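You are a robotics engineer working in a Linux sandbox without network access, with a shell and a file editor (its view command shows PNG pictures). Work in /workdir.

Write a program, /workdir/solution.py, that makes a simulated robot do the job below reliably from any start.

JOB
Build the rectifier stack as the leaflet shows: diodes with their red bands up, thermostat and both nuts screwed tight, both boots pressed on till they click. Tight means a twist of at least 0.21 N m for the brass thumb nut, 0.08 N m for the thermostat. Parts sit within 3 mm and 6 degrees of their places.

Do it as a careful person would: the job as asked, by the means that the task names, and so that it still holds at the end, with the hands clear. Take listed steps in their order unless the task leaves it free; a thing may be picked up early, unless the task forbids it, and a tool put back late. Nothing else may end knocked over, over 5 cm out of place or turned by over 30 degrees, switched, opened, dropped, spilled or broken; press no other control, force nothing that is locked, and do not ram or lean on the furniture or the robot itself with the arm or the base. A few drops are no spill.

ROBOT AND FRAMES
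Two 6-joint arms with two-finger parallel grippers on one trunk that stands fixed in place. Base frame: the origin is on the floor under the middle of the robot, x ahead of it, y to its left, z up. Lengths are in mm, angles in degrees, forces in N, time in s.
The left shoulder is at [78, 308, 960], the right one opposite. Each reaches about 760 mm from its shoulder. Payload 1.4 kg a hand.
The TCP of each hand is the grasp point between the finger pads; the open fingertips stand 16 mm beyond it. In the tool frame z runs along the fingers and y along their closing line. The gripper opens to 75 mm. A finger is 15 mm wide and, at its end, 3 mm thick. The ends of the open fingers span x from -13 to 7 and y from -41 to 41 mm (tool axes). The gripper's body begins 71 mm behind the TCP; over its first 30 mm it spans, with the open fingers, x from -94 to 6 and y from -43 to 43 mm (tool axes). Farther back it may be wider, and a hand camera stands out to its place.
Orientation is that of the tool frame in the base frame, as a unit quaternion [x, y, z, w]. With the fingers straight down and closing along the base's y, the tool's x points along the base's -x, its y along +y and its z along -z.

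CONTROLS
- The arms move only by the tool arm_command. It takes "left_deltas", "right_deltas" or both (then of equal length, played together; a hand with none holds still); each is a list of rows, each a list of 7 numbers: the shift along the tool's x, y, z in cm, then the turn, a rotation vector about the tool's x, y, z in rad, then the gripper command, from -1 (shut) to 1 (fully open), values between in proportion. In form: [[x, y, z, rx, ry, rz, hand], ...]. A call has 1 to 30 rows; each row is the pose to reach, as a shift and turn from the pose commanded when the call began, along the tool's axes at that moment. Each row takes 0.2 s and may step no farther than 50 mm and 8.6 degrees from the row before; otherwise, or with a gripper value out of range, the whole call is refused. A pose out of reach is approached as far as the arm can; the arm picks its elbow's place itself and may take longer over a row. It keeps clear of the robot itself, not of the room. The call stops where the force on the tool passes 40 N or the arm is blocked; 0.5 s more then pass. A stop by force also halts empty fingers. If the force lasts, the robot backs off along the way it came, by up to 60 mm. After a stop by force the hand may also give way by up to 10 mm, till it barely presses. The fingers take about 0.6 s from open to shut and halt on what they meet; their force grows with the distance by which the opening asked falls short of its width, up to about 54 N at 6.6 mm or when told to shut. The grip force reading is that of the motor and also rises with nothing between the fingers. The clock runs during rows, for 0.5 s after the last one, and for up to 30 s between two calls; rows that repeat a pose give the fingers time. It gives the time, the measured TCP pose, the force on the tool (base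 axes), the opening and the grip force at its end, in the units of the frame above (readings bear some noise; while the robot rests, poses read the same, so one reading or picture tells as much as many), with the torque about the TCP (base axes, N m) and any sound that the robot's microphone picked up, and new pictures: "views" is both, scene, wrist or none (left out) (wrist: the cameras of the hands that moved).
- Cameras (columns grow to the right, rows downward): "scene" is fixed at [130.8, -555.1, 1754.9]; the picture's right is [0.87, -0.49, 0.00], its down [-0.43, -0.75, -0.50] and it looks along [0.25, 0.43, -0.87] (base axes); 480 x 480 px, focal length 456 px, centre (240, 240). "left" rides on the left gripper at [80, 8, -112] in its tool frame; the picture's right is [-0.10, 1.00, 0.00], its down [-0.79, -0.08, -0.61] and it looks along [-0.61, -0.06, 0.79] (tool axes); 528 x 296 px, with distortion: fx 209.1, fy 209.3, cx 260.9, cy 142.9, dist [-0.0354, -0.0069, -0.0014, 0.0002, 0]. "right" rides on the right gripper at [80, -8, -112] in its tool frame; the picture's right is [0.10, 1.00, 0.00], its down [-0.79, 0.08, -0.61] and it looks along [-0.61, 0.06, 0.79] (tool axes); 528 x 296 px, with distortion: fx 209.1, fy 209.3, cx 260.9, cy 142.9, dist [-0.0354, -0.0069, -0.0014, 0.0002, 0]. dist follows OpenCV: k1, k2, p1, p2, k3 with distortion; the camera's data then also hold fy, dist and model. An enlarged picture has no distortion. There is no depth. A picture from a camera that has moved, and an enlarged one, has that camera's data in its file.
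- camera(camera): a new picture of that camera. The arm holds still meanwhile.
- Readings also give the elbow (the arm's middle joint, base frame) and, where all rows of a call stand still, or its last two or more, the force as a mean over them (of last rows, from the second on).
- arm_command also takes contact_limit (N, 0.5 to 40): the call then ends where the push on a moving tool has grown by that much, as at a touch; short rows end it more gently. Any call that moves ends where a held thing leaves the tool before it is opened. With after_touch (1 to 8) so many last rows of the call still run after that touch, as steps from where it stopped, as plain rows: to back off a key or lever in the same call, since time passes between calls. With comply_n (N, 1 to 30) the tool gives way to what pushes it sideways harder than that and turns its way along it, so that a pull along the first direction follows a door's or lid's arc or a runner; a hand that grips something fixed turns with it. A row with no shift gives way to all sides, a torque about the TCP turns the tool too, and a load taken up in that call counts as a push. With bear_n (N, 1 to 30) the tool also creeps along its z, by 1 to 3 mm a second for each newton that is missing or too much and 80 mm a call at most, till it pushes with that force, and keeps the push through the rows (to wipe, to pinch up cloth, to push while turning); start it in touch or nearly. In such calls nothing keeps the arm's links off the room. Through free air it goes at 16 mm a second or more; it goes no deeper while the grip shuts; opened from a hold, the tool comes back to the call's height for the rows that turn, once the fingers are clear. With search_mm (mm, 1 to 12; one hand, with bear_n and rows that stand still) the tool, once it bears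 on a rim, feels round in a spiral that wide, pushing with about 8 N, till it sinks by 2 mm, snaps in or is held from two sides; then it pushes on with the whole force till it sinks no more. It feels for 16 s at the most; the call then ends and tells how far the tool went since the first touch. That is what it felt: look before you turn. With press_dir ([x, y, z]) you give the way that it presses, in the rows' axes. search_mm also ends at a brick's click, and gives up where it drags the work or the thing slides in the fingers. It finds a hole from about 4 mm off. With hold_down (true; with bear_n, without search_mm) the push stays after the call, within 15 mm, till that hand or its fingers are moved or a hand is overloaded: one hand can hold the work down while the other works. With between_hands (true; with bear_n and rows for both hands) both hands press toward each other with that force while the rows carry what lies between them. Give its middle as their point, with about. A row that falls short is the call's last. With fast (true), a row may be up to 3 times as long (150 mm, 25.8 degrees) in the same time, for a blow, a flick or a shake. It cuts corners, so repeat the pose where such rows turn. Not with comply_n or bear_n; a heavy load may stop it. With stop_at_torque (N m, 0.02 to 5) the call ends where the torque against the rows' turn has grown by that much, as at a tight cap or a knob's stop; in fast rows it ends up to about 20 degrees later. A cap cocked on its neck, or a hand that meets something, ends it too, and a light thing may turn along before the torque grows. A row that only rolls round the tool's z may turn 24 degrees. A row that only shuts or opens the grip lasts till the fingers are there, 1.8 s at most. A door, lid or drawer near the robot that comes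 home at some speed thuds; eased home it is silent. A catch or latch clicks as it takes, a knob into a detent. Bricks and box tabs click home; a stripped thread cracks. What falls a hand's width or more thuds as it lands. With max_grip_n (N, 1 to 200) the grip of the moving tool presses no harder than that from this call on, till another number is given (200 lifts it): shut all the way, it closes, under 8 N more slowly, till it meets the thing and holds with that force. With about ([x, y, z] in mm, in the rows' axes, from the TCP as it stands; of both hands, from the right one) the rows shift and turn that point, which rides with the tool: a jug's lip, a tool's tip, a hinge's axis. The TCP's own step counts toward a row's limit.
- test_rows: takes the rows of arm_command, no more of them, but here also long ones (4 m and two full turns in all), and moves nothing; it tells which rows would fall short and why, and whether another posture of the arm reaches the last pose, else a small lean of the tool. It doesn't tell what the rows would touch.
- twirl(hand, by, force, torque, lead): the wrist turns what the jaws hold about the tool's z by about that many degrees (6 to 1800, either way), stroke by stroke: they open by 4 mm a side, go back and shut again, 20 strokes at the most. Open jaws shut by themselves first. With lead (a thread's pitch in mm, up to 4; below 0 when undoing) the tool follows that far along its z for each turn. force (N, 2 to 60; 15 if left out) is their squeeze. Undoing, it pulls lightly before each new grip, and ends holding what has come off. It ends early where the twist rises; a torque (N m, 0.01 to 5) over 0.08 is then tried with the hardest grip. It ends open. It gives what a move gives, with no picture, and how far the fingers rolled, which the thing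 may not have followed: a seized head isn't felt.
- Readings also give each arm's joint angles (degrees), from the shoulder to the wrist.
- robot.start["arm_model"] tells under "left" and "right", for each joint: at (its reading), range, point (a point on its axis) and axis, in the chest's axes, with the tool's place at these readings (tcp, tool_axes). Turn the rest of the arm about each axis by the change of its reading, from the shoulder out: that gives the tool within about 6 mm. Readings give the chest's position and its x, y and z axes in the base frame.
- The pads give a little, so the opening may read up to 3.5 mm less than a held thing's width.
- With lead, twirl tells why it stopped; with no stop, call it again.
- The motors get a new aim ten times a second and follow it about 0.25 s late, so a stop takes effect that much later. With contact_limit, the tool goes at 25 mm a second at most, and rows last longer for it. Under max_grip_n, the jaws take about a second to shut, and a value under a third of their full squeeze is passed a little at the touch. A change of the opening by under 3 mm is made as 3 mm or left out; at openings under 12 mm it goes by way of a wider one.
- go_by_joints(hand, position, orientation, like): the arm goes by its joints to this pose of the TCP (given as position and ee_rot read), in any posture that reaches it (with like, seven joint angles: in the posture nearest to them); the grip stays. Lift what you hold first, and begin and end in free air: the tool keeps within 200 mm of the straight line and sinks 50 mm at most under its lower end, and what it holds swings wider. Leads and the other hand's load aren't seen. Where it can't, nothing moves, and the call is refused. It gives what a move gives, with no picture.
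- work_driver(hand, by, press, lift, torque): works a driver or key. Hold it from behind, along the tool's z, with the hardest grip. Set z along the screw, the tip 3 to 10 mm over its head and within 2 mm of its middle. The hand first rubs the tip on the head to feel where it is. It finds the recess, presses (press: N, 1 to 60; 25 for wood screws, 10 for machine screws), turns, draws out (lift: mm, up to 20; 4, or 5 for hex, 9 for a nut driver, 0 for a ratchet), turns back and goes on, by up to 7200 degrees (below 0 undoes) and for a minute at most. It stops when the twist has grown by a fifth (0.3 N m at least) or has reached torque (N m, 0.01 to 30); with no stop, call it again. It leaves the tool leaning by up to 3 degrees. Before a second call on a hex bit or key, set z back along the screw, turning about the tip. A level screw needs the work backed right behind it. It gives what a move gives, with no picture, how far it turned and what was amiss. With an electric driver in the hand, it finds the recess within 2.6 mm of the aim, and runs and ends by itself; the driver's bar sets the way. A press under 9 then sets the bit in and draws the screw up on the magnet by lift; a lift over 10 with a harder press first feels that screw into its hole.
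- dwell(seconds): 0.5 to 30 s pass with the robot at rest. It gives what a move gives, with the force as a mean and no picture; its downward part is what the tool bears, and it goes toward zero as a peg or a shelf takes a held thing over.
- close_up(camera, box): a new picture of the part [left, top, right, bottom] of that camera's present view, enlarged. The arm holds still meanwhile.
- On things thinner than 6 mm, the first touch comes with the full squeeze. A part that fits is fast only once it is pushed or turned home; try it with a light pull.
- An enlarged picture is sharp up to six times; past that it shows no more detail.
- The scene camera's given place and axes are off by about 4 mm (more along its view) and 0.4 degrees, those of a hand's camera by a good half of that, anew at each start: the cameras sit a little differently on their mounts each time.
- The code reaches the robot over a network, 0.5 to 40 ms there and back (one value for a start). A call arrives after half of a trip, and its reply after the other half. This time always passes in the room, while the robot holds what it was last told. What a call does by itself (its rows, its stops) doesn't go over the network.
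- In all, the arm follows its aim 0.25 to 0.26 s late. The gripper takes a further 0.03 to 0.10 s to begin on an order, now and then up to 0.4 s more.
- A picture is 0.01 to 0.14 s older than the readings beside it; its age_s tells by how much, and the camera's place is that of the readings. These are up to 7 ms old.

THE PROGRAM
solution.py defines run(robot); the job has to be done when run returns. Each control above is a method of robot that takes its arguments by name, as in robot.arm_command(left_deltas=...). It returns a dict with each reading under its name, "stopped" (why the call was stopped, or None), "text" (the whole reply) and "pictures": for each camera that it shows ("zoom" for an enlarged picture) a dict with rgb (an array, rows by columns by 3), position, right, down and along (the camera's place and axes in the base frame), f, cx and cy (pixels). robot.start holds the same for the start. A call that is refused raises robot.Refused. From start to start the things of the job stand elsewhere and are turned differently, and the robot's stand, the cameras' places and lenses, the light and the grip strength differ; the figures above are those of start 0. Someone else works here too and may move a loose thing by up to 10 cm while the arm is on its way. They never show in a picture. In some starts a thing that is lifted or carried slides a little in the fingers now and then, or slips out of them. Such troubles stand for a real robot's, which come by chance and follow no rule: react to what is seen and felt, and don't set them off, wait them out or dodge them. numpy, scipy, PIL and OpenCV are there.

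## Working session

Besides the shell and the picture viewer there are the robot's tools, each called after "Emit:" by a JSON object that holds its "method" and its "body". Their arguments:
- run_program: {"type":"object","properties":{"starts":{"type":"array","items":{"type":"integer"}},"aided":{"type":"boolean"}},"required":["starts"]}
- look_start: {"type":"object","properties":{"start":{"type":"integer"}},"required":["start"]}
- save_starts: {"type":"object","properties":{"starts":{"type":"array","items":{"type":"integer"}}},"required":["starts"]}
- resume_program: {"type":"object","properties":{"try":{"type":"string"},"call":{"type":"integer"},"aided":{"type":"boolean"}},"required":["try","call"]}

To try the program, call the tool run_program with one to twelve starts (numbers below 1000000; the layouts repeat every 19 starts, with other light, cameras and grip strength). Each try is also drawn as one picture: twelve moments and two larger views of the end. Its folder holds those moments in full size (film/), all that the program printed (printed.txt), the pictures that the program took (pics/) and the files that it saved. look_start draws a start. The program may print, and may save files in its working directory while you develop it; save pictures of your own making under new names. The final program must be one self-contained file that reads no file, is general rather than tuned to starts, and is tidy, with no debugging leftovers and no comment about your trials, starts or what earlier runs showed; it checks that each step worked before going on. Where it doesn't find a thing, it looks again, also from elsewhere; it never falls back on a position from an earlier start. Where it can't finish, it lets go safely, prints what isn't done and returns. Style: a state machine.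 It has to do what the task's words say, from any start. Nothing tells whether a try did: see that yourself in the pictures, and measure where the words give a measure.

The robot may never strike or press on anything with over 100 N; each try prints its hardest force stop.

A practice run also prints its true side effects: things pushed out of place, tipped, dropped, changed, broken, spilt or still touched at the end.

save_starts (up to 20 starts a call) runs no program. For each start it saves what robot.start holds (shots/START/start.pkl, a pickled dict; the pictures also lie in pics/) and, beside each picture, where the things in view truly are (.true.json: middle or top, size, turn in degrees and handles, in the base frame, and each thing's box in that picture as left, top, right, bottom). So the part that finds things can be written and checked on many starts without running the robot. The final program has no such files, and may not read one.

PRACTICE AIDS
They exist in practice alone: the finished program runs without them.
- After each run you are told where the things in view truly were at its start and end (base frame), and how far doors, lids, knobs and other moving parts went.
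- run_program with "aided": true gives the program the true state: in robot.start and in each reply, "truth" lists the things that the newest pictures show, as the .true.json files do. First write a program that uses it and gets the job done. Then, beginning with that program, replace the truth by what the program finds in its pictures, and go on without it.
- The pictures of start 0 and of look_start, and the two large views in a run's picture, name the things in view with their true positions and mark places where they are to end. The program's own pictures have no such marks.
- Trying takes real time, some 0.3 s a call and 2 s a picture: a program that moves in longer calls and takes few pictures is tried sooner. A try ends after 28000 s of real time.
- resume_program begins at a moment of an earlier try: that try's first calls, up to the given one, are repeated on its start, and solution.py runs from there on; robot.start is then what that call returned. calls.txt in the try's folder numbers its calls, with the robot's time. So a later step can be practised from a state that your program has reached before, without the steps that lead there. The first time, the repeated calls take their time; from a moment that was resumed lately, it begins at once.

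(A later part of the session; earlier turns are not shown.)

```bash
cd /workdir/dev; wc -l *.py; cat mk.sh; cat kin.py
```

```text
   141 arm.py
    35 c1.py
    37 c2.py
    14 c3.py
    36 c4.py
    27 calviews.py
    30 data.py
    45 dimfit.py
    18 dv.py
    12 e1.py
    32 e2.py
    23 e3.py
    35 e4.py
    42 e5.py
    45 exp_lib.py
    22 fake.py
   231 find.py
   318 fit.py
   191 hand.py
   147 kin.py
    19 kin0.py
   123 kin_old.py
     7 lg.py
    11 logp.py
    18 m1.py
    11 mkscene.py
    14 mkstate.py
   143 parts.py
    12 parts0.py
   371 plan.py
    14 rl.py
    13 sheet.py
    16 t1.py
    38 t2.py
     5 t3.py
     6 t4.py
    36 t5.py
    25 t6.py
    19 t_find.py
    16 t_kin.py
    22 t_lay.py
    13 t_map.py
    27 t_plan.py
    16 x1.py
    22 x2.py
    14 x3.py
    19 x4.py
    15 x5.py
    93 xlib.py
  2639 total
#!/bin/bash
cd /workdir/dev; cat "$@" > /workdir/solution.py
import numpy as np
import cv2
from scipy.spatial.transform import Rotation

# ---------------------------------------------------------------- geometry

UP = np.array([0.0, 0.0, 1.0])
TABLE_Z = 730.0


def unit(v):
    v = np.asarray(v, float)
    return v / np.linalg.norm(v)


def rot(vec):
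    return Rotation.from_rotvec(vec).as_matrix()


def rotvec(R):
    return Rotation.from_matrix(R).as_rotvec()


def rot_z(a):
    c, s = np.cos(a), np.sin(a)
    return np.array([[c, -s, 0], [s, c, 0], [0, 0, 1.0]])


def rot_y(a):
    c, s = np.cos(a), np.sin(a)
    return np.array([[c, 0, s], [0, 1.0, 0], [-s, 0, c]])


def rot_x(a):
    c, s = np.cos(a), np.sin(a)
    return np.array([[1.0, 0, 0], [0, c, -s], [0, s, c]])


def pose(R=None, p=(0, 0, 0)):
    T = np.eye(4)
    if R is not None:
        T[:3, :3] = R
    T[:3, 3] = p
    return T


def inv(T):
    return pose(T[:3, :3].T, -T[:3, :3].T @ T[:3, 3])


def apply(T, pts):
    return np.asarray(pts, float) @ T[:3, :3].T + T[:3, 3]


def apply_all(poses, pts):
    return np.asarray(pts, float) @ np.swapaxes(poses[..., :3, :3], -1, -2) + poses[..., None, :3, 3]


def shifted(T, d):
    T = T.copy()
    T[..., :3, 3] += d
    return T


def wrap(a):
    return (a + np.pi) % (2 * np.pi) - np.pi


DOWN = np.diag([-1.0, 1.0, -1.0])


def tool_rot(heading, lean=0.0, roll=0.0):
    """Fingers down, the camera looking along `heading`; `lean` tips the fingers that way."""
    return rot_z(heading) @ rot_y(-lean) @ rot_x(roll) @ DOWN


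# -------------------------------------------------------------- kinematics

SIDE = {'left': 1.0, 'right': -1.0}
SHOULDER_Z = 960.0
UPPER_ARM = 264.0
FOREARM = float(np.hypot(245.0, 60.0))
FOREARM_BEND = float(np.arctan2(60.0, 245.0))
JOINT_LOW = np.radians([-148, -88, 2, -88, 2, -118])
JOINT_HIGH = np.radians([173, 118, 175, 88, 178, 118])
WRIST_IN_TOOL = np.array([-44.0, 0.0, -166.3])


def arm_base(hand):
    return np.array([60.0, 300.0 * SIDE[hand], SHOULDER_Z])


def arm_chain(hand, q):
    """Joint points, joint axes and the tool's pose for six joint angles."""
    s = SIDE[hand]
    steps = (((0, 0, 0), rot_z(-s * q[0]), (0, 0, -s)),
             ((20, 0, 0), rot_y(q[1]), (0, 1, 0)),
             ((0, 0, 264), rot_y(q[2] - np.pi / 2), (0, 1, 0)),
             ((245, 0, 60), rot_y(q[3] - np.pi / 2), (0, 1, 0)),
             ((0, 0, -74), rot_x(s * (q[4] - np.pi / 2)), (s, 0, 0)),
             ((0, 0, -35.3), rot_z(s * q[5]), (0, 0, s)))
    R, p = np.eye(3), arm_base(hand)
    points, axes = [], []
    for offset, turn, axis in steps:
        p = p + R @ offset
        points.append(p)
        axes.append(R @ axis)
        R = R @ turn
    return np.array(points), np.array(axes), pose(R @ DOWN, p + R @ [-44.0, 0, -131.0])


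def solve_arm(hand, T):
    """Joint angles (elbow up) for tool poses, and how many mm of reach are left over."""
    s = SIDE[hand]
    wrist = T[..., :3, :3] @ WRIST_IN_TOOL + T[..., :3, 3] - arm_base(hand)
    azimuth = np.arctan2(wrist[..., 1], wrist[..., 0])
    c, n = np.cos(azimuth)[..., None], np.sin(azimuth)[..., None]
    R = T[..., :3, :3] @ DOWN
    ahead, across = c * R[..., 0, :] + n * R[..., 1, :], c * R[..., 1, :] - n * R[..., 0, :]
    pitch = np.arctan2(ahead[..., 2], R[..., 2, 2])
    roll = -np.arcsin(np.clip(across[..., 2], -1, 1))
    spin = np.arctan2(across[..., 0], across[..., 1])
    r = np.hypot(wrist[..., 0], wrist[..., 1]) - 20 + 74 * np.sin(pitch)
    z = wrist[..., 2] + 74 * np.cos(pitch)
    d = np.hypot(r, z)
    elbow = np.arccos(np.clip((d * d - UPPER_ARM ** 2 - FOREARM ** 2) / (2 * UPPER_ARM * FOREARM), -1, 1))
    q2 = np.arctan2(r, z) - np.arctan2(FOREARM * np.sin(elbow), UPPER_ARM + FOREARM * np.cos(elbow))
    q3 = elbow + FOREARM_BEND
    q = np.stack([-s * azimuth, q2, q3, pitch - q2 - q3 + np.pi, np.pi / 2 + s * roll, s * spin], -1)
    return q, UPPER_ARM + FOREARM - d


def slack(hand, T):
    """Room left to the nearest limit of the arm: mm of reach or degrees of a joint."""
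    q, spare = solve_arm(hand, T)
    return np.minimum(spare, np.degrees(np.minimum(q - JOINT_LOW, JOINT_HIGH - q).min(-1)))


def blend(A, B, t):
    """The pose at share t of the straight way from A to B."""
    return pose(A[:3, :3] @ rot(t * rotvec(A[:3, :3].T @ B[:3, :3])), A[:3, 3] + t * (B[:3, 3] - A[:3, 3]))


def apart(A, B):
    """Distance (mm) and angle (degrees) between two poses."""
    cos = (np.trace(A[:3, :3].T @ B[:3, :3]) - 1) / 2
    return np.linalg.norm(A[:3, 3] - B[:3, 3]), np.degrees(np.arccos(np.clip(cos, -1, 1)))
```

```bash
cd /workdir/dev; cat fit.py parts.py
```

```text
# ------------------------------------------------------------------ shapes


class Shape:
    """Sharp edges and solids of a rigid thing, in its own frame (z up)."""

    def __init__(self):
        self.lines, self.rings, self.cones, self.boxes, self.drums = [], [], [], [], []

    def loop(self, corners, z):
        pts = [(x, y, z) for x, y in corners]
        self.lines += list(zip(pts, pts[1:] + pts[:1]))
        return self

    def slab(self, corners, z0, z1):
        return self.loop(corners, z0).loop(corners, z1)

    def block(self, x0, x1, y0, y1, z0, z1):
        self.boxes.append((x0, y0, z0, x1, y1, z1))
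        return self

    def ring(self, x, y, z, r):
        self.rings.append((x, y, z, r))
        return self

    def drum(self, x, y, r, z0, z1, rims=(0, 1)):
        self.drums.append((x, y, r, z0, z1))
        self.cones.append((x, y, r, z0, z1))
        for k in rims:
            self.ring(x, y, (z0, z1)[k], r)
        return self

    def add(self, other, x=0.0, y=0.0, z=0.0, edges=True):
        d = np.array([x, y, z])
        if edges:
            self.lines += [(d + a, d + b) for a, b in other.lines]
            self.rings += [(a + x, b + y, c + z, r) for a, b, c, r in other.rings]
            self.cones += [(a + x, b + y, r, c + z, e + z) for a, b, r, c, e in other.cones]
        self.drums += [(a + x, b + y, r, c + z, e + z) for a, b, r, c, e in other.drums]
        self.boxes += [tuple(np.add(b, np.tile(d, 2))) for b in other.boxes]
        return self

    def outline(self, eye, step):
        """Points and directions of the edges that an eye at `eye` could see."""
        lines = list(self.lines)
        for x, y, r, z0, z1 in self.cones:
            dx, dy = eye[0] - x, eye[1] - y
            dist = np.hypot(dx, dy)
            if dist > 1.05 * r:
                for side in (-1, 1):
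                    a = np.arctan2(dy, dx) + side * np.arccos(r / dist)
                    u, v = x + r * np.cos(a), y + r * np.sin(a)
                    lines.append(((u, v, z0), (u, v, z1)))
        pts, dirs = [], []
        for a, b in lines:
            a, d = np.asarray(a, float), np.subtract(b, a)
            length = np.linalg.norm(d)
            n = int(np.clip(length / step, 2, 40))
            pts.append(a + np.outer((np.arange(n) + 0.5) / n, d))
            dirs.append(np.tile(d / length, (n, 1)))
        for x, y, z, r in self.rings:
            n = int(np.clip(2 * np.pi * r / step, 12, 64))
            a = np.arange(n) * 2 * np.pi / n
            pts.append(np.c_[x + r * np.cos(a), y + r * np.sin(a), np.full(n, z)])
            dirs.append(np.c_[-np.sin(a), np.cos(a), np.zeros(n)])
        pts, dirs = np.vstack(pts), np.vstack(dirs)
        seen = ~self.hides(eye, pts, -0.25)
        return pts[seen], dirs[seen]

    def hides(self, eye, pts, grow=0.0):
        """Which of the points lie behind one of the solids, each grown by `grow`."""
        d = pts - eye
        d = np.where(np.abs(d) < 1e-9, 1e-9, d)
        behind = np.zeros(len(pts), bool)
        for box in self.boxes:
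            t0 = (np.array(box[:3]) - grow - eye) / d
            t1 = (np.array(box[3:]) + grow - eye) / d
            near, far = np.minimum(t0, t1).max(1), np.maximum(t0, t1).min(1)
            behind |= (near < far) & (near < 1) & (far > 0)
        flat = d[:, 0] ** 2 + d[:, 1] ** 2
        for x, y, r, z0, z1 in self.drums:
            ex, ey = eye[0] - x, eye[1] - y
            mid = -(ex * d[:, 0] + ey * d[:, 1]) / flat
            gap = mid ** 2 - (ex * ex + ey * ey - (r + grow) ** 2) / flat
            half = np.sqrt(np.maximum(gap, 0))
            t0, t1 = (z0 - grow - eye[2]) / d[:, 2], (z1 + grow - eye[2]) / d[:, 2]
            near = np.maximum(mid - half, np.minimum(t0, t1))
            far = np.minimum(mid + half, np.maximum(t0, t1))
            behind |= (gap > 0) & (near < far) & (near < 1) & (far > 0)
        return behind

    def hulls(self):
        """The corners of each solid."""
        boxes = [[(x, y, z) for x in b[0::3] for y in b[1::3] for z in b[2::3]] for b in self.boxes]
        drums = [np.r_[circle(r, z0, 10, x, y), circle(r, z1, 10, x, y)] for x, y, r, z0, z1 in self.drums]
        return [np.array(hull, float) for hull in boxes + drums]

    def distance(self, pts):
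        """How far points are from the nearest solid; negative inside."""
        nearest = np.full(pts.shape[:-1], np.inf)
        for box in np.array(self.boxes).reshape(-1, 2, 3):
            out = np.maximum(box[0] - pts, pts - box[1])
            nearest = np.minimum(nearest, np.linalg.norm(np.maximum(out, 0), axis=-1) + np.minimum(out.max(-1), 0))
        for x, y, r, z0, z1 in self.drums:
            side = np.hypot(pts[..., 0] - x, pts[..., 1] - y) - r
            end = np.maximum(z0 - pts[..., 2], pts[..., 2] - z1)
            nearest = np.minimum(nearest, np.hypot(np.maximum(side, 0), np.maximum(end, 0)) + np.minimum(np.maximum(side, end), 0))
        return nearest


def rect(x0, x1, y0, y1):
    return [(x0, y0), (x1, y0), (x1, y1), (x0, y1)]


# ---------------------------------------------------------------- pictures


class View:
    """An undistorted picture with the pose that its camera is taken to have."""

    def __init__(self, picture, T):
        self.rgb = np.ascontiguousarray(picture['rgb'])
        self.smooth = cv2.GaussianBlur(self.rgb.astype(np.float32), (0, 0), 0.7)
        self.f = float(picture['f'])
        self.centre = np.array([picture['cx'], picture['cy']], float) - 0.5
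        self.height, self.width = self.rgb.shape[:2]
        self.T = T
        self.blocked = np.zeros((self.height, self.width), bool)
        self.colours = {}
        self._tensor = None

    @property
    def eye(self):
        return self.T[:3, 3]

    def project(self, pts):
        """Pixels and depths of points."""
        c = (np.asarray(pts, float) - self.eye) @ self.T[:3, :3]
        depth = c[..., 2]
        return self.centre + self.f * c[..., :2] / np.maximum(depth, 1.0)[..., None], depth

    def rays(self, px):
        xy = (np.asarray(px, float) - self.centre) / self.f
        return np.concatenate([xy, np.ones(xy.shape[:-1] + (1,))], -1) @ self.T[:3, :3].T

    def on_plane(self, px, z):
        ray = self.rays(px)
        return self.eye + ray * ((z - self.eye[2]) / np.minimum(ray[..., 2], -1e-3))[..., None]

    def shows(self, pts, margin=3):
        px, depth = self.project(pts)
        ok = (depth > 30) & (px > margin).all(-1) & (px < (self.width - 1 - margin, self.height - 1 - margin)).all(-1)
        at = np.where(ok[..., None], px, 0).round().astype(int)
        return ok & ~self.blocked[at[..., 1], at[..., 0]]

    def sample(self, px, image=None):
        px = np.asarray(px, np.float32)
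        grid = px.reshape(-1, px.shape[-2], 2) if px.ndim > 2 else px.reshape(1, -1, 2)
        out = cv2.remap(self.smooth if image is None else image, grid, None, cv2.INTER_LINEAR,
                        borderMode=cv2.BORDER_REPLICATE)
        return out.reshape(px.shape[:-1] + out.shape[2:])

    def edge_maps(self):
        """Saturated edge strength across each of twelve directions."""
        if self._tensor is None:
            img = cv2.GaussianBlur(self.smooth, (0, 0), 0.9)
            img = img / np.sqrt(img.mean(2, keepdims=True) / 160 + 0.2)
            gx, gy = (cv2.Sobel(img, cv2.CV_32F, *o, scale=0.125) for o in ((1, 0), (0, 1)))
            xx, xy, yy = (gx * gx).sum(2), (gx * gy).sum(2), (gy * gy).sum(2)
            maps = []
            for a in np.arange(12) * np.pi / 12:
                c, s = float(np.cos(a)), float(np.sin(a))
                across = c * c * xx + 2 * c * s * xy + s * s * yy
                g = np.maximum(across - 3 * (xx + yy - across), 0)
                maps.append(np.where(self.blocked, 0.15, g / (g + 30)).astype(np.float32))
            self._tensor = maps
        return self._tensor


# ------------------------------------------------ fitting shapes to pictures


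def hidden(view, pts, others):
    """Which points lie behind one of the other shapes, given as (shape, pose)."""
    behind = np.zeros(len(pts), bool)
    for shape, T in others:
        back = inv(T)
        behind |= shape.hides(apply(back, view.eye), apply(back, pts), 1.0)
    return behind


def visible_edges(view, shape, T, others=(), spacing=5.0):
    """Edge points of a shape at pose T that the view shows, with their pixels and normals."""
    shape = shape[view] if isinstance(shape, dict) else shape
    eye = apply(inv(T), view.eye)
    step = spacing * max(np.linalg.norm(eye), 100.0) / view.f
    pts, dirs = shape.outline(eye, step)
    pts, dirs = apply(T, pts), dirs @ T[:3, :3].T
    ok = view.shows(pts) & ~hidden(view, pts, others)
    pts, dirs = pts[ok], dirs[ok]
    px = view.project(pts)[0]
    along = view.project(pts + 0.1 * dirs)[0] - px
    along /= np.linalg.norm(along, axis=1, keepdims=True) + 1e-9
    return pts, px, np.c_[along[:, 1], -along[:, 0]]


def find_edges(view, px, normal, reach):
    """Offset along each normal to the best colour step, and how clear that step is."""
    s = np.arange(-reach - 1.5, reach + 1.51, 0.5)
    line = px[:, None] + s[None, :, None] * normal[:, None]
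    along = np.c_[-normal[:, 1], normal[:, 0]][:, None]
    profile = sum(view.sample(line + k * along) for k in (-1.6, 0, 1.6)) / 3
    slope = np.linalg.norm(profile[:, 4:] - profile[:, :-4], axis=2) / 2
    level = np.sqrt(profile[:, 2:-2].mean(2) / 160 + 0.2)
    s = s[2:-2]
    peak = np.zeros_like(slope, bool)
    peak[:, 1:-1] = (slope[:, 1:-1] >= slope[:, :-2]) & (slope[:, 1:-1] > slope[:, 2:])
    g = (slope / level) ** 2
    clear = g / (g + 40)
    merit = np.where(peak, clear * g ** 0.1 * np.exp(-0.8 * (s / reach) ** 2), 0)
    k = np.clip(merit.argmax(1), 1, len(s) - 2)
    rows = np.arange(len(px))
    a, b, c = slope[rows, k - 1], slope[rows, k], slope[rows, k + 1]
    nudge = np.clip(0.25 * (a - c) / np.minimum(a - 2 * b + c, -1e-6), -0.25, 0.25)
    return s[k] + nudge, np.where(merit.max(1) > 0, clear[rows, k], 0)


def twist(T, move, pivot):
    """T after a shift move[:3] and a turn move[3:] about the pivot, both in base axes."""
    R = rot(move[3:])
    return pose(R, pivot + move[:3] - R @ pivot) @ T


class Fit:
    """A fitted pose, the share of edge points that agree with it, and its spread."""

    def __init__(self, T, share=0.0, count=0, cov=None, pivot=None, cost=0.0):
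        self.T, self.share, self.count, self.cov, self.pivot, self.cost = T, share, count, cov, pivot, cost

    @property
    def merit(self):
        return self.share - 0.006 * self.cost

    def spread(self, point):
        """Standard deviations (x, y, z) of where the fit puts a point."""
        if self.cov is None:
            return np.full(3, np.inf)
        J = np.c_[np.eye(3), np.cross(np.eye(3), point - self.pivot).T]
        return np.sqrt(np.diag(J @ self.cov @ J.T))


def refine(views, shape, guess, sigma, pivot, others=(), start=None, reaches=(5, 3.5, 2.5, 2, 2)):
    """Robust least-squares fit of a shape's edges; sigma holds the doubt in the guess (mm, degrees)."""
    prior = np.diag(1 / (np.asarray(sigma, float) * np.repeat([1, np.pi / 180], 3)) ** 2)
    move = np.zeros(6) if start is None else start.copy()
    for reach in reaches:
        T = twist(guess, move, pivot)
        rows, offsets, clears = [], [], []
        for view in views:
            pts, px, normal = visible_edges(view, shape, T, others)
            if len(pts) < 3:
                continue
            offset, clear = find_edges(view, px, normal, reach)
            depth = view.project(pts)[1]
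            across = np.c_[normal, -(normal * (px - view.centre)).sum(1) / view.f] * (view.f / depth)[:, None]
            across = across @ view.T[:3, :3].T
            rows.append(np.c_[across, np.cross(pts - pivot - move[:3], across)])
            offsets.append(offset)
            clears.append(clear)
        if sum(map(len, rows)) < 10:
            return Fit(T)
        J, offset, clear = np.vstack(rows), np.concatenate(offsets), np.concatenate(clears)
        step = np.zeros(6)
        for scale in (reach / 2, reach / 3, reach / 4, reach / 5):
            w = clear / (1 + ((offset - J @ step) / scale) ** 2) ** 2 / 0.6 ** 2
            H = J.T @ (w[:, None] * J) + prior
            step = np.linalg.solve(H, J.T @ (w * offset) - prior @ move)
        move += step
    agree = clear * np.exp(-0.5 * ((offset - J @ step) / 0.7) ** 2)
    return Fit(twist(guess, move, pivot), agree.mean(), len(agree), np.linalg.inv(H), pivot,
               min(move @ prior @ move, 60.0))


def best_shifts(view, shape, T, others, reach, count):
    """The shifts in the picture (pixels) at which the shape's edges match best."""
    pts, px, normal = visible_edges(view, shape, T, others)
    if len(pts) < 10:
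        return [], None
    keep = np.linspace(0, len(pts) - 1, min(len(pts), 260)).astype(int)
    maps = [np.pad(m, reach, constant_values=0.1) for m in view.edge_maps()]
    bins = (np.arctan2(normal[keep, 1], normal[keep, 0]) * 12 / np.pi).round().astype(int) % 12
    total = np.zeros((2 * reach + 1,) * 2, np.float32)
    for (u, v), k in zip(px[keep].round().astype(int), bins):
        total += maps[k][v:v + 2 * reach + 1, u:u + 2 * reach + 1]
    total /= len(keep)
    tops = np.argwhere(total >= cv2.dilate(total, np.ones((7, 7), np.uint8)))
    tops = tops[np.argsort(-total[tops[:, 0], tops[:, 1]])[:count]]
    return [(total[v, u], np.array([u, v]) - reach) for v, u in tops], pts.mean(0)


def locate(views, shape, guess, sigma, pivot=None, others=(), reach=25, turns=(0,), tries=3):
    """Search `reach` pixels around the guess, at each of the turns about the vertical, then refine."""
    view = views[0]
    pivot = guess[:3, 3] if pivot is None else pivot
    doubt = np.diag((np.asarray(sigma, float) * np.repeat([1, np.pi / 180], 3)) ** 2)
    starts = []
    for turn in np.radians(turns):
        base = np.r_[np.cross(turn * UP, pivot - guess[:3, 3]), turn * UP]
        shifts, middle = best_shifts(view, shape, twist(guess, base, pivot), others, int(reach), tries)
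        for score, shift in shifts:
            at = view.project(middle)[0]
            basis = np.r_[np.eye(3), np.cross(np.eye(3), middle - pivot)]
            J = ((view.project(middle + 0.01 * basis)[0] - at) / 0.01).T
            starts.append((score, base + doubt @ J.T @ np.linalg.solve(J @ doubt @ J.T + 0.01 * np.eye(2), shift)))
    starts = [s for _, s in sorted(starts, key=lambda s: -s[0])[:tries]] + [np.zeros(6)]
    fits = [refine(views, shape, guess, sigma, pivot, others, s, (8, 6, 4, 3, 2.5, 2, 2)) for s in starts]
    return max(fits, key=lambda f: f.merit)

# --------------------------------------------------------------- the parts
# Each part's frame has its origin at the middle of its underside, z up as it is built in.

PLATE_Z = 45.0
STUD_X = 97.5
STUD_TOP = 110.0
PIN_Y = -53.5
TAB_X, POST_Y, POST_TOP = 56.5, -78.0, 20.0
DIODE_PITCH = 53.0
FIN_END = 66.0


def circle(r, z, n=8, x=0.0, y=0.0):
    a = (np.arange(n) + 0.5) * 2 * np.pi / n
    return np.c_[x + r * np.cos(a), y + r * np.sin(a), np.full(n, float(z))]


def grid(xs, ys, z):
    return np.array([(x, y, z) for x in xs for y in ys], float)


def base_shape():
    s = Shape().loop(rect(-120, 120, -70, 70), PLATE_Z).block(-120, 120, -70, 70, 0, PLATE_Z)
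    s.lines += [((x, -70, 0), (x, 70, 0)) for x in (-120, 120)]
    for side in (-1, 1):
        s.drum(side * STUD_X, 0, 3.8, PLATE_Z, STUD_TOP - 1, rims=(0,)).ring(side * STUD_X, 0, STUD_TOP, 2.8)
        s.loop(rect(side * 88.3 - 10, side * 88.3 + 10, -63.3, -43.3), PLATE_Z)
    return s.drum(0, PIN_Y, 2.3, PLATE_Z, PLATE_Z + 8)


def strip_shape(half, thick):
    s = Shape().block(-113, 113, -half, half, 0, thick)
    return s.ring(-STUD_X, 0, thick, 7.3).ring(STUD_X, 0, thick, 7.3)


def bar_shape(x):
    edge = [(-113, -25), (x - 15, -25), (x - 15, -92), (x + 15, -92), (x + 15, -25), (113, -25), (113, 25), (-113, 25)]
    s = strip_shape(25, 4).slab(edge, 0, 4).block(x - 15, x + 15, -92, -25, 0, 4)
    s.lines += [((x - 15, y, 4), (x + 15, y, 4)) for y in (-36, -56)]
    return s.drum(x, POST_Y, 4, 4, POST_TOP - 1, rims=(0,)).ring(x, POST_Y, POST_TOP, 3.1)


def locator_shape():
    s = strip_shape(27, 6).slab(rect(-113, 113, -27, 27), 0, 6)
    for k in (-1, 0, 1):
        s.ring(k * DIODE_PITCH, 0, 6, 21.4)
    return s


def cooler_shape():
    s = strip_shape(27, 9.8).slab(rect(-113, 113, -27, 27), 0, 9.8).block(-FIN_END, FIN_END, -27, 27, 9.8, 36)
    s.lines += [((x, y, 9.8), (x, y, 36)) for x in (-FIN_END, FIN_END) for y in (-27, 27)]
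    s.lines += [((x, -27, z), (x, 27, z)) for x in (-FIN_END, FIN_END) for z in (9.8, 36)]
    return s


def tube_shape(radius, height, bore, bevel=0.25):
    return Shape().drum(0, 0, radius, bevel, height - bevel).ring(0, 0, height - bevel, bore).ring(0, 0, bevel, bore)


def diode_shape():
    return Shape().drum(0, 0, 21, 1.2, 19).ring(0, 0, 20, 16.3)


def nut_shape():
    return Shape().drum(0, 0, 14.35, 4.2, 13.8).drum(0, 0, 9, 0, 4.2, rims=(0,)).ring(0, 0, 13.8, 4.35).ring(0, 0, 0, 4.35)


def boot_shape():
    return Shape().drum(0, 0, 9.5, 0, 20).drum(0, 0, 7, 20, 23, rims=(1,)).ring(0, 0, 0, 5.3)


def thermostat_shape():
    return Shape().drum(0, 0, 11, 9, 20).drum(0, 0, 10, 20, 21, rims=(1,)).drum(0, 0, 8.6, 0, 9, rims=(0,)).ring(0, 0, 0, 2.6)


class Look:
    """How a part shows from above in one way of lying: coloured marks, and a halo round them."""

    def __init__(self, marks, halo, rest=None, turns=1, tilt=1.0, lift=1.5):
        self.marks, self.halo = marks, np.asarray(halo, float)
        self.rest = np.eye(4) if rest is None else rest
        self.turns, self.tilt, self.lift = turns, tilt, lift


class Kind:
    """A sort of part. Long parts have no radius."""

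    def __init__(self, name, count, shape, height, radius, looks):
        self.name, self.count, self.shape, self.height, self.radius, self.looks = name, count, shape, height, radius, looks


def raised(z):
    return pose(None, (0, 0, z))


def on_side(radius, height):
    """The pose of a round part that lies with its top toward x."""
    return pose(rot_y(np.pi / 2), (-height / 2, 0, radius))


def strip_halo(z):
    return np.r_[grid((-95, -30, 0, 30, 95), (-39, 39), z), grid((-126, 126), (-14, 14), z)]


def bar_kind(name, x, band):
    marks = [('copper', grid(np.linspace(-105, 105, 7), (-17, 17), 14)), ('copper', grid((x - 8, x + 8), (-65, -86), 14)),
             (band, grid((x - 7, x + 7), (-42, -50), 14))]
    return Kind(name, 1, bar_shape(x), 4, None, [Look(marks, strip_halo(14), raised(9), 60, 7, 6)])


def boot_kind(colour):
    lying = Look([(colour, grid((-7, 0, 7), (-4, 4), 12))], circle(21, 9, 12), on_side(9.5, 23), 8)
    upright = Look([(colour, circle(4, 22, 6))], circle(19, 18, 12))
    return Kind(colour + ' boot', 1, boot_shape(), 23, 9.5, [lying, upright])


BASE = Kind('lower heat sink', 1, base_shape(), PLATE_Z, None, [Look(
    [('grey', grid(np.linspace(-105, 105, 6), (-25, 15, 55), PLATE_Z)), ('grey', grid((-50, -17, 17, 50), (-55,), PLATE_Z))],
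    np.r_[grid((-90, -30, 30, 90), (-92, 92), PLATE_Z), grid((-142, 142), (-45, 0, 45), PLATE_Z)], None, 48)])
LOWER_BAR = bar_kind('lower bar', -TAB_X, 'blue')
UPPER_BAR = bar_kind('upper bar', TAB_X, 'red')
LOCATOR = Kind('locator', 1, locator_shape(), 6, None, [Look(
    [('red', grid((-106, -84, -27, 27, 84, 106), (-19, 19), 18))], strip_halo(18), raised(12), 60, 3, 5)])
COOLER = Kind('upper heat sink', 1, cooler_shape(), 36, None, [Look(
    [('black', grid((-55, -18, 18, 55), (-18, 0, 18), 30)), ('black', grid((-106, -84, 84, 106), (-17, 17), 8))],
    np.r_[grid((-45, 0, 45), (-62, 62), 18), grid((-100, 100), (-41, 41), 8), grid((-127, 127), (-14, 14), 8)], None, 60)])
DIODE = Kind('diode', 3, diode_shape(), 20, 21, [Look(
    [('red', circle(18, 20, 12)), ('pale', circle(8, 20))], circle(33, 20, 12))])
SLEEVE = Kind('sleeve', 2, tube_shape(7, 36, 4.4), 36, 7, [
    Look([('white', circle(5.4, 36)), ('pale', np.r_[circle(2, 14, 3), circle(2, 26, 3)])], circle(15, 36, 12)),
    Look([('white', grid((-13, -4, 4, 13), (-2, 2), 12))], np.r_[grid((-12, 0, 12), (-14, 14), 8), grid((-26, 26), (0,), 8)],
         on_side(7, 36), 16)])
COLLAR = Kind('collar', 2, tube_shape(14, 8, 4.5), 8, 14, [Look([('purple', circle(9.5, 8))], circle(23, 8, 12))])
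WASHER = Kind('washer', 2, tube_shape(12, 3, 5.1, 0), 3, 12, [Look(
    [('slate', circle(8.5, 14))], circle(19, 14, 12), raised(12), 1, 2, 6)])
NUT = Kind('nut', 2, nut_shape(), 14, 14.5, [Look([('brass', circle(9.5, 14))], circle(24, 14, 12))])
THERMOSTAT = Kind('thermostat', 1, thermostat_shape(), 20, 11, [
    Look([('orange', grid((2, 7), (-6, 0, 6), 14))], circle(24, 10, 12), on_side(11, 20), 12, 6),
    Look([('orange', circle(7, 18))], circle(21, 18, 12))])
BLUE_BOOT, RED_BOOT = boot_kind('blue'), boot_kind('red')
LOOSE_KINDS = (LOWER_BAR, UPPER_BAR, LOCATOR, COOLER, DIODE, COLLAR, NUT, THERMOSTAT, BLUE_BOOT, RED_BOOT, WASHER, SLEEVE)
```

```bash
cd /workdir/dev; cat hand.py arm.py
```

```text
# ---------------------------------------------------------------- the hand


def camera_mount(hand):
    """The pose that the hand's camera is built to have in the tool frame."""
    s = SIDE[hand]
    along = unit([-0.609, -0.0596 * s, 0.7908])
    right = unit(np.cross([-0.787, -0.0772 * s, -0.612], along))
    return pose(np.c_[right, np.cross(along, right), along], (79.6, 7.85 * s, -111.7 + 0.5 * s))


def hand_hulls(gap):
    """Convex pieces of the gripper (tool frame) for an opening."""
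    profile = ((16.0, -5.5, 2.5), (-13.0, -34.0, 8.0), (-36.0, -56.0, 18.0), (-58.0, -78.0, 27.0))
    hulls = []
    for s in (-1, 1):
        cuts = [[(x, s * (gap / 2 + y), z) for x in (7.0, back) for y in (0, thick)] for z, back, thick in profile]
        hulls += [a + b for a, b in zip(cuts, cuts[1:])]
        hulls.append([(x, s * (gap / 2 + y), z) for x in (7, -94) for y in (-50, 27) for z in (-57, -72)])
    hulls.append([(x, y, z) for x in (7, -94) for y in (-48, 48) for z in (-68, -102)])
    return [np.array(h, float) for h in hulls]


def hand_balls(hand, gap):
    """Balls (x, y, z, radius; tool frame) that fill the fingers, the gripper, its camera and the wrist."""
    balls = []
    for s in (-1, 1):
        for z, r in ((14.5, 1.5), (11, 1.8), (7, 2.1), (2, 2.5), (-4, 3.1), (-11, 3.8), (-20, 5.4), (-32, 8), (-48, 11.5)):
            front, back = 6.5 - r, z - 21.5 + 1.4 * r
            for x in np.linspace(back, front, int(np.ceil((front - back) / (3.5 * r))) + 1):
                balls.append((x, s * (gap / 2 + r), z, r))
        balls += [(x, s * (gap / 2 + 17), -64, 10) for x in (-3, -25, -47, -69, -85)]
    balls += [(x, y, -86, 20) for x in (-14, -44, -74) for y in (-26, 0, 26)]
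    balls += [(-44, 0, -125, 34), (-44, 0, -172, 48)]
    balls += [(x, 8 * SIDE[hand], -116, r) for x, r in ((10, 7), (32, 7), (54, 7), (83, 20))]
    return np.array(balls, float)


def hand_mask(view, tool, gap, grow):
    """The pixels that the gripper hides; `tool` is its pose in the view's frame."""
    mask = np.zeros((view.height, view.width), np.uint8)
    for hull in hand_hulls(gap):
        px = view.project(apply(tool, hull))[0]
        cv2.fillConvexPoly(mask, cv2.convexHull(np.clip(px, -4000, 4000).round().astype(np.int32)), 1)
    k = 2 * int(np.ceil(grow * view.f / 140)) + 1
    return cv2.dilate(mask, cv2.getStructuringElement(cv2.MORPH_ELLIPSE, (k, k))) > 0


# ------------------------------------------------------------- calibration


class ArmModel:
    """Where the camera and the fingers truly are for a pose that the motors read.

    The unknowns are six joint offsets, the sag of four joints under their load,
    the pose of the arm's foot and the pose of the camera on its mount.
    """

    USUAL = np.r_[np.zeros(6), 0.04, 0.05, 0.35, 0.8, 0, 0, 0, 0, -0.9, 0, np.zeros(6)]
    DOUBT = np.r_[0.8, 0.8, 0.8, 2.2, 2, 2.2, 0.05, 0.2, 0.4, 0.3, 5, 4, 4, 0.5, 0.7, 0.5, 2.5, 2.5, 3, 0.25, 0.25, 0.25]
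    MASSES = np.array([0.0, 1.4, 1.0, 0.47, 0.4, 0.9])

    def __init__(self, hand):
        self.hand = hand
        self.x = self.USUAL.copy()
        self.mount = camera_mount(hand)
        self.fingers = inv(self.mount)

    def loads(self, q):
        """Gravity's torque on each joint (N m)."""
        p, axes, T = arm_chain(self.hand, q)
        middles = np.array([p[1], (p[1] + p[2]) / 2, (p[2] + p[3]) / 2, p[4], p[5], apply(T, [-44, 0, -90])])
        mass = np.cumsum(self.MASSES[::-1])[::-1, None]
        lever = np.cumsum((self.MASSES[:, None] * middles)[::-1], 0)[::-1] - mass * p
        return 0.00981 * (axes[:, 1] * lever[:, 0] - axes[:, 0] * lever[:, 1])

    def bend(self, q):
        return np.radians(self.x[:6] + np.r_[0, self.x[6:10], 0] * self.loads(q))

    def foot(self):
        return twist(np.eye(4), np.r_[self.x[10:13], np.radians(self.x[13:16])], arm_base(self.hand))

    def lens(self):
        return self.mount @ pose(rot(np.radians(self.x[19:22])), self.x[16:19])

    def camera(self, read):
        """The true pose of the camera for a tool pose as read."""
        q = solve_arm(self.hand, read)[0]
        return self.foot() @ arm_chain(self.hand, q + self.bend(q))[2] @ self.lens()

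    def tool(self, read):
        return self.camera(read) @ self.fingers

    def flange(self, tool):
        """The poses to solve the arm for, to have the fingers truly at `tool`."""
        return inv(self.foot()) @ tool @ inv(self.lens() @ self.fingers)

    def command(self, tool):
        """The pose to command, to have the fingers truly at `tool`."""
        q = solve_arm(self.hand, self.flange(tool))[0]
        return arm_chain(self.hand, q - self.bend(q - self.bend(q)))[2]

    def slack(self, tool):
        """Room left to the limits of the arm at true tool poses (mm or degrees)."""
        q, spare = solve_arm(self.hand, self.flange(tool))
        q = q - np.radians(self.x[:6])
        q_room = np.degrees(np.minimum(q - JOINT_LOW, JOINT_HIGH - q))
        elbow = np.degrees(q[..., 2] - FOREARM_BEND) + min(self.x[2], 0) - 6
        return np.minimum(np.minimum(elbow, q_room.min(-1)), np.where(spare > 0, np.inf, spare - 6))

    def sensitivity(self, read, point):
        """How a point that rides with the camera shifts and turns with each unknown."""
        q = solve_arm(self.hand, read)[0]
        p, axes, T = arm_chain(self.hand, q + self.bend(q))
        camera = T @ self.lens()

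        def turns(axis, origin):
            return np.radians(np.c_[np.cross(axis, point - origin), axis])

        joints = turns(axes, p)
        return np.vstack([joints, (joints * self.loads(q)[:, None])[1:5],
                          np.eye(3, 6), turns(np.eye(3), arm_base(self.hand)),
                          np.c_[camera[:3, :3].T, np.zeros((3, 3))], turns(camera[:3, :3].T, camera[:3, 3])]).T


class Calibration:
    """Estimates both arms' models, and the base's pose, from pictures of the base."""

    NOISE = np.diag(np.r_[[0.6] * 3, np.radians([0.13] * 3)] ** 2)

    def __init__(self, models, base):
        self.models, self.base, self.sightings = models, base, []
        self.n = len(ArmModel.USUAL)
        self.prior = np.diag(1 / np.r_[ArmModel.DOUBT, ArmModel.DOUBT, 60, 60, 0.3] ** 2)
        self.cov = np.linalg.inv(self.prior)

    def top(self):
        return apply(self.base, [0, 0, PLATE_Z])

    def slope(self, hand, read):
        """How the base's pose as seen, less its pose as assumed, changes with each unknown."""
        J = np.zeros((6, 2 * self.n + 3))
        first = self.n * list(SIDE).index(hand)
        J[:, first:first + self.n] = self.models[hand].sensitivity(read, self.top())
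        J[[0, 1, 5], [-3, -2, -1]] = -1
        return J

    def doubt(self, hand, read):
        """Standard deviations (mm, degrees) of where a picture from that pose will show the base."""
        J = self.slope(hand, read)
        return np.sqrt(np.diag(J @ self.cov @ J.T + self.NOISE)) * np.repeat([1, 180 / np.pi], 3)

    def gain(self, hand, read, noise):
        J = self.slope(hand, read)
        return np.linalg.slogdet(np.eye(6) + np.linalg.solve(noise + self.NOISE, J @ self.cov @ J.T))[1]

    def add(self, hand, view, fit):
        self.sightings.append((hand, view.read, inv(view.T) @ fit.T, 4 * fit.cov + self.NOISE))
        for _ in range(3):
            self.improve()

    def improve(self):
        H = self.prior.copy()
        g = self.prior @ np.concatenate([m.USUAL - m.x for m in self.models.values()] + [np.zeros(3)])
        for hand, read, seen, cov in self.sightings:
            T = self.models[hand].camera(read) @ seen
            error = np.r_[apply(T, [0, 0, PLATE_Z]) - self.top(), rotvec(T[:3, :3] @ self.base[:3, :3].T)]
            W = np.linalg.inv(cov)
            W = W / max(1.0, error @ W @ error / 25) ** (0.5 if len(self.sightings) < 6 else 1.0)
            J = self.slope(hand, read)
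            H += J.T @ W @ J
            g -= J.T @ W @ error
        self.cov = np.linalg.inv(H)
        step = self.cov @ g
        for k, model in enumerate(self.models.values()):
            model.x = model.x + step[k * self.n:(k + 1) * self.n]
        self.base = twist(self.base, np.array([step[-3], step[-2], 0, 0, 0, step[-1]]), self.top())


def finger_shape(gap):
    """The outline of both fingertips as the hand's camera sees it (tool frame)."""
    outer = ((6.5, 2.4, 15.6), (6.5, 2.95, 13.5), (6.5, 4.68, 4), (6.5, 6.42, -6), (6.5, 8.1, -14))
    back = ((5, -0.19, 16), (-5.5, -0.15, 16), (-13, -0.12, 8.5), (-25, 0.35, -4))
    end = ((6.5, 0.2, 15.15), (6.5, 1.0, 15.9), (6.5, 1.9, 16))
    shape = Shape()
    for s in (-1, 1):
        for chain in (outer, back, end):
            pts = [(x, s * (gap / 2 + y), z) for x, y, z in chain]
            shape.lines += list(zip(pts, pts[1:]))
    return shape

# ------------------------------------------------------------------ an arm

FULL_GAP = 75.0


class Arm:
    """One arm. Its methods take true poses of the fingers."""

    def __init__(self, robot, hand):
        self.robot, self.hand, self.side = robot, hand, SIDE[hand]
        self.model = ArmModel(hand)
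        self.reply = robot.start
        self.commanded = self.read()
        self.opening = self.gap
        self.lens = robot.start['pictures'][hand]
        self.balance = np.ones(3, np.float32)

    def read(self):
        R = Rotation.from_quat(self.reply[self.hand + '_ee_rot']).as_matrix()
        return pose(R, self.reply[self.hand + '_position'])

    @property
    def gap(self):
        return float(self.reply[self.hand + '_finger_gap'])

    @property
    def force(self):
        return np.array(self.reply[self.hand + '_force'], float)

    @property
    def tool(self):
        return self.model.tool(self.read())

    @property
    def aim(self):
        return self.model.tool(self.commanded)

    def play(self, commands, openings=None, **options):
        """One call with these poses (as the motors read them); gives why it stopped, if it did."""
        openings = [self.opening] * len(commands) if openings is None else openings
        back = inv(self.commanded)
        rows = []
        for T, opening in zip(commands, openings):
            D = back @ T
            grip = np.clip(2 * opening / FULL_GAP - 1, -1, 1)
            rows.append([float(v) for v in (*D[:3, 3] / 10, *rotvec(D[:3, :3]), grip)])
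        self.reply = self.robot.arm_command(**{self.hand + '_deltas': rows}, **options)
        self.opening = openings[-1]
        self.commanded = self.read() if self.reply['stopped'] else commands[-1]
        return self.reply['stopped']

    def resync(self):
        """In free air the arm rests at its command: take the reading for it where the two differ."""
        off, turned = apart(self.commanded, self.read())
        if off > 2.5 or turned > 1.5:
            self.commanded = self.read()

    def run(self, commands, **options):
        """Play any number of rows, split where they step too far."""
        rows, last = [], self.commanded
        for T in commands:
            d, a = apart(last, T)
            pieces = int(max(np.ceil(d / 48), np.ceil(a / 8.3), 1))
            rows += [blend(last, T, (k + 1) / pieces) for k in range(pieces)]
            last = T
        while rows:
            count = next((k for k, T in enumerate(rows[:30]) if apart(self.commanded, T)[1] > 160), 30)
            stopped = self.play(rows[:count], **options)
            if stopped:
                return stopped
            rows = rows[count:]
        return None

    def rows(self, tools, step):
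        """Commands that pass through the tool poses at an even pace, easing in and out."""
        cost = np.cumsum([0] + [max(d / step, a / min(7.0, step / 2), 1e-6) for d, a in map(apart, tools, tools[1:])])
        n = int(np.ceil(cost[-1]))
        marks = np.linspace(0, 1, n + 1)[1:] if n < 3 else np.r_[0.4, np.linspace(1.2, n - 0.2, n), n + 0.6, n + 1] / (n + 1)
        places = np.minimum(np.interp(marks * cost[-1], cost, np.arange(len(tools))), len(tools) - 1 - 1e-9)
        return [self.model.command(blend(tools[int(k)], tools[int(k) + 1], k % 1)) for k in places]

    def arc(self, tool, count=16):
        """The tool poses on the way to a pose when each joint turns evenly."""
        q0, q1 = solve_arm(self.hand, self.commanded)[0], solve_arm(self.hand, self.model.command(tool))[0]
        return np.array([self.model.tool(arm_chain(self.hand, q)[2]) for q in np.linspace(q0, q1, count)[:-1]] + [tool])

    def swing(self, tool, step=40.0):
        stopped = self.run(self.rows(self.arc(tool), step))
        self.resync()
        return stopped

    def line(self, tool, step=20.0, **options):
        """Go straight to a pose."""
        return self.run(self.rows([self.aim, tool], step), **options)

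    def nudge(self, tool, within=0.3, tries=2):
        """Make up for what the readings say is missing to a pose in free air."""
        for _ in range(tries):
            now = self.tool
            if apart(now, tool)[0] > within:
                self.play([self.model.command(twist(self.aim, np.r_[tool[:3, 3] - now[:3, 3], 0, 0, 0], now[:3, 3]))] * 2)

    def grip(self, opening, **options):
        """Move the fingers and wait for them."""
        self.play([self.commanded] * 3, [opening] * 3, **options)
        return self.gap

    def picture(self, points=None, margin=12.0, grow=1.5):
        """A view enlarged to the given points and a margin (mm) round them; else of all above the gripper."""
        height, width = self.lens['rgb'].shape[:2]
        centre, f = np.array([self.lens['cx'], self.lens['cy']]), self.lens['f']
        low, high = centre + f * np.array([-0.93, -0.68]), centre + f * np.array([0.93, 0.36])
        if points is not None:
            c = apply(inv(self.model.camera(self.read())), points)
            depth = np.maximum(c[:, 2:], 30)
            xy = np.clip(c[:, :2] / depth, -1.3, 1.3)
            px = centre + f * xy * (1 + self.lens['dist'][0] * (xy ** 2).sum(1, keepdims=True))
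            low, high = (np.clip(v, 0, (width, centre[1] + 0.4 * f)) for v in
                         ((px - f * margin / depth).min(0), (px + f * margin / depth).max(0)))
        size = np.array([width, height], float)
        half = size * np.clip(((high - low) / size).max(), 1 / 5.5, 1) / 2
        middle = np.clip((low + high) / 2, half, size - half)
        box = [float(v) for v in (*(middle - half), *(middle + half))]
        shot = self.robot.close_up(camera=self.hand, box=box)['pictures']['zoom']
        return self.view_of(shot, grow)

    def view_of(self, shot, grow=1.5):
        u, _, vt = np.linalg.svd(np.c_[shot['right'], shot['down'], shot['along']])
        read = pose(u @ vt, shot['position']) @ inv(self.model.mount)
        view = View(shot, self.model.camera(read))
        view.read, view.arm = read, self
        view.blocked = hand_mask(view, view.T @ self.model.fingers, self.gap, grow)
        return view


def polar_pose(hand, azimuth, radius, z, lean=0.0, turn=0.0):
    """A tool pose by its bearing (degrees, outward positive) and distance from the arm's axis."""
    a = np.radians(azimuth) * SIDE[hand]
    p = arm_base(hand) + radius * np.array([np.cos(a), np.sin(a), 0])
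    return pose(tool_rot(a + np.radians(turn), np.radians(lean)), (p[0], p[1], z))
```

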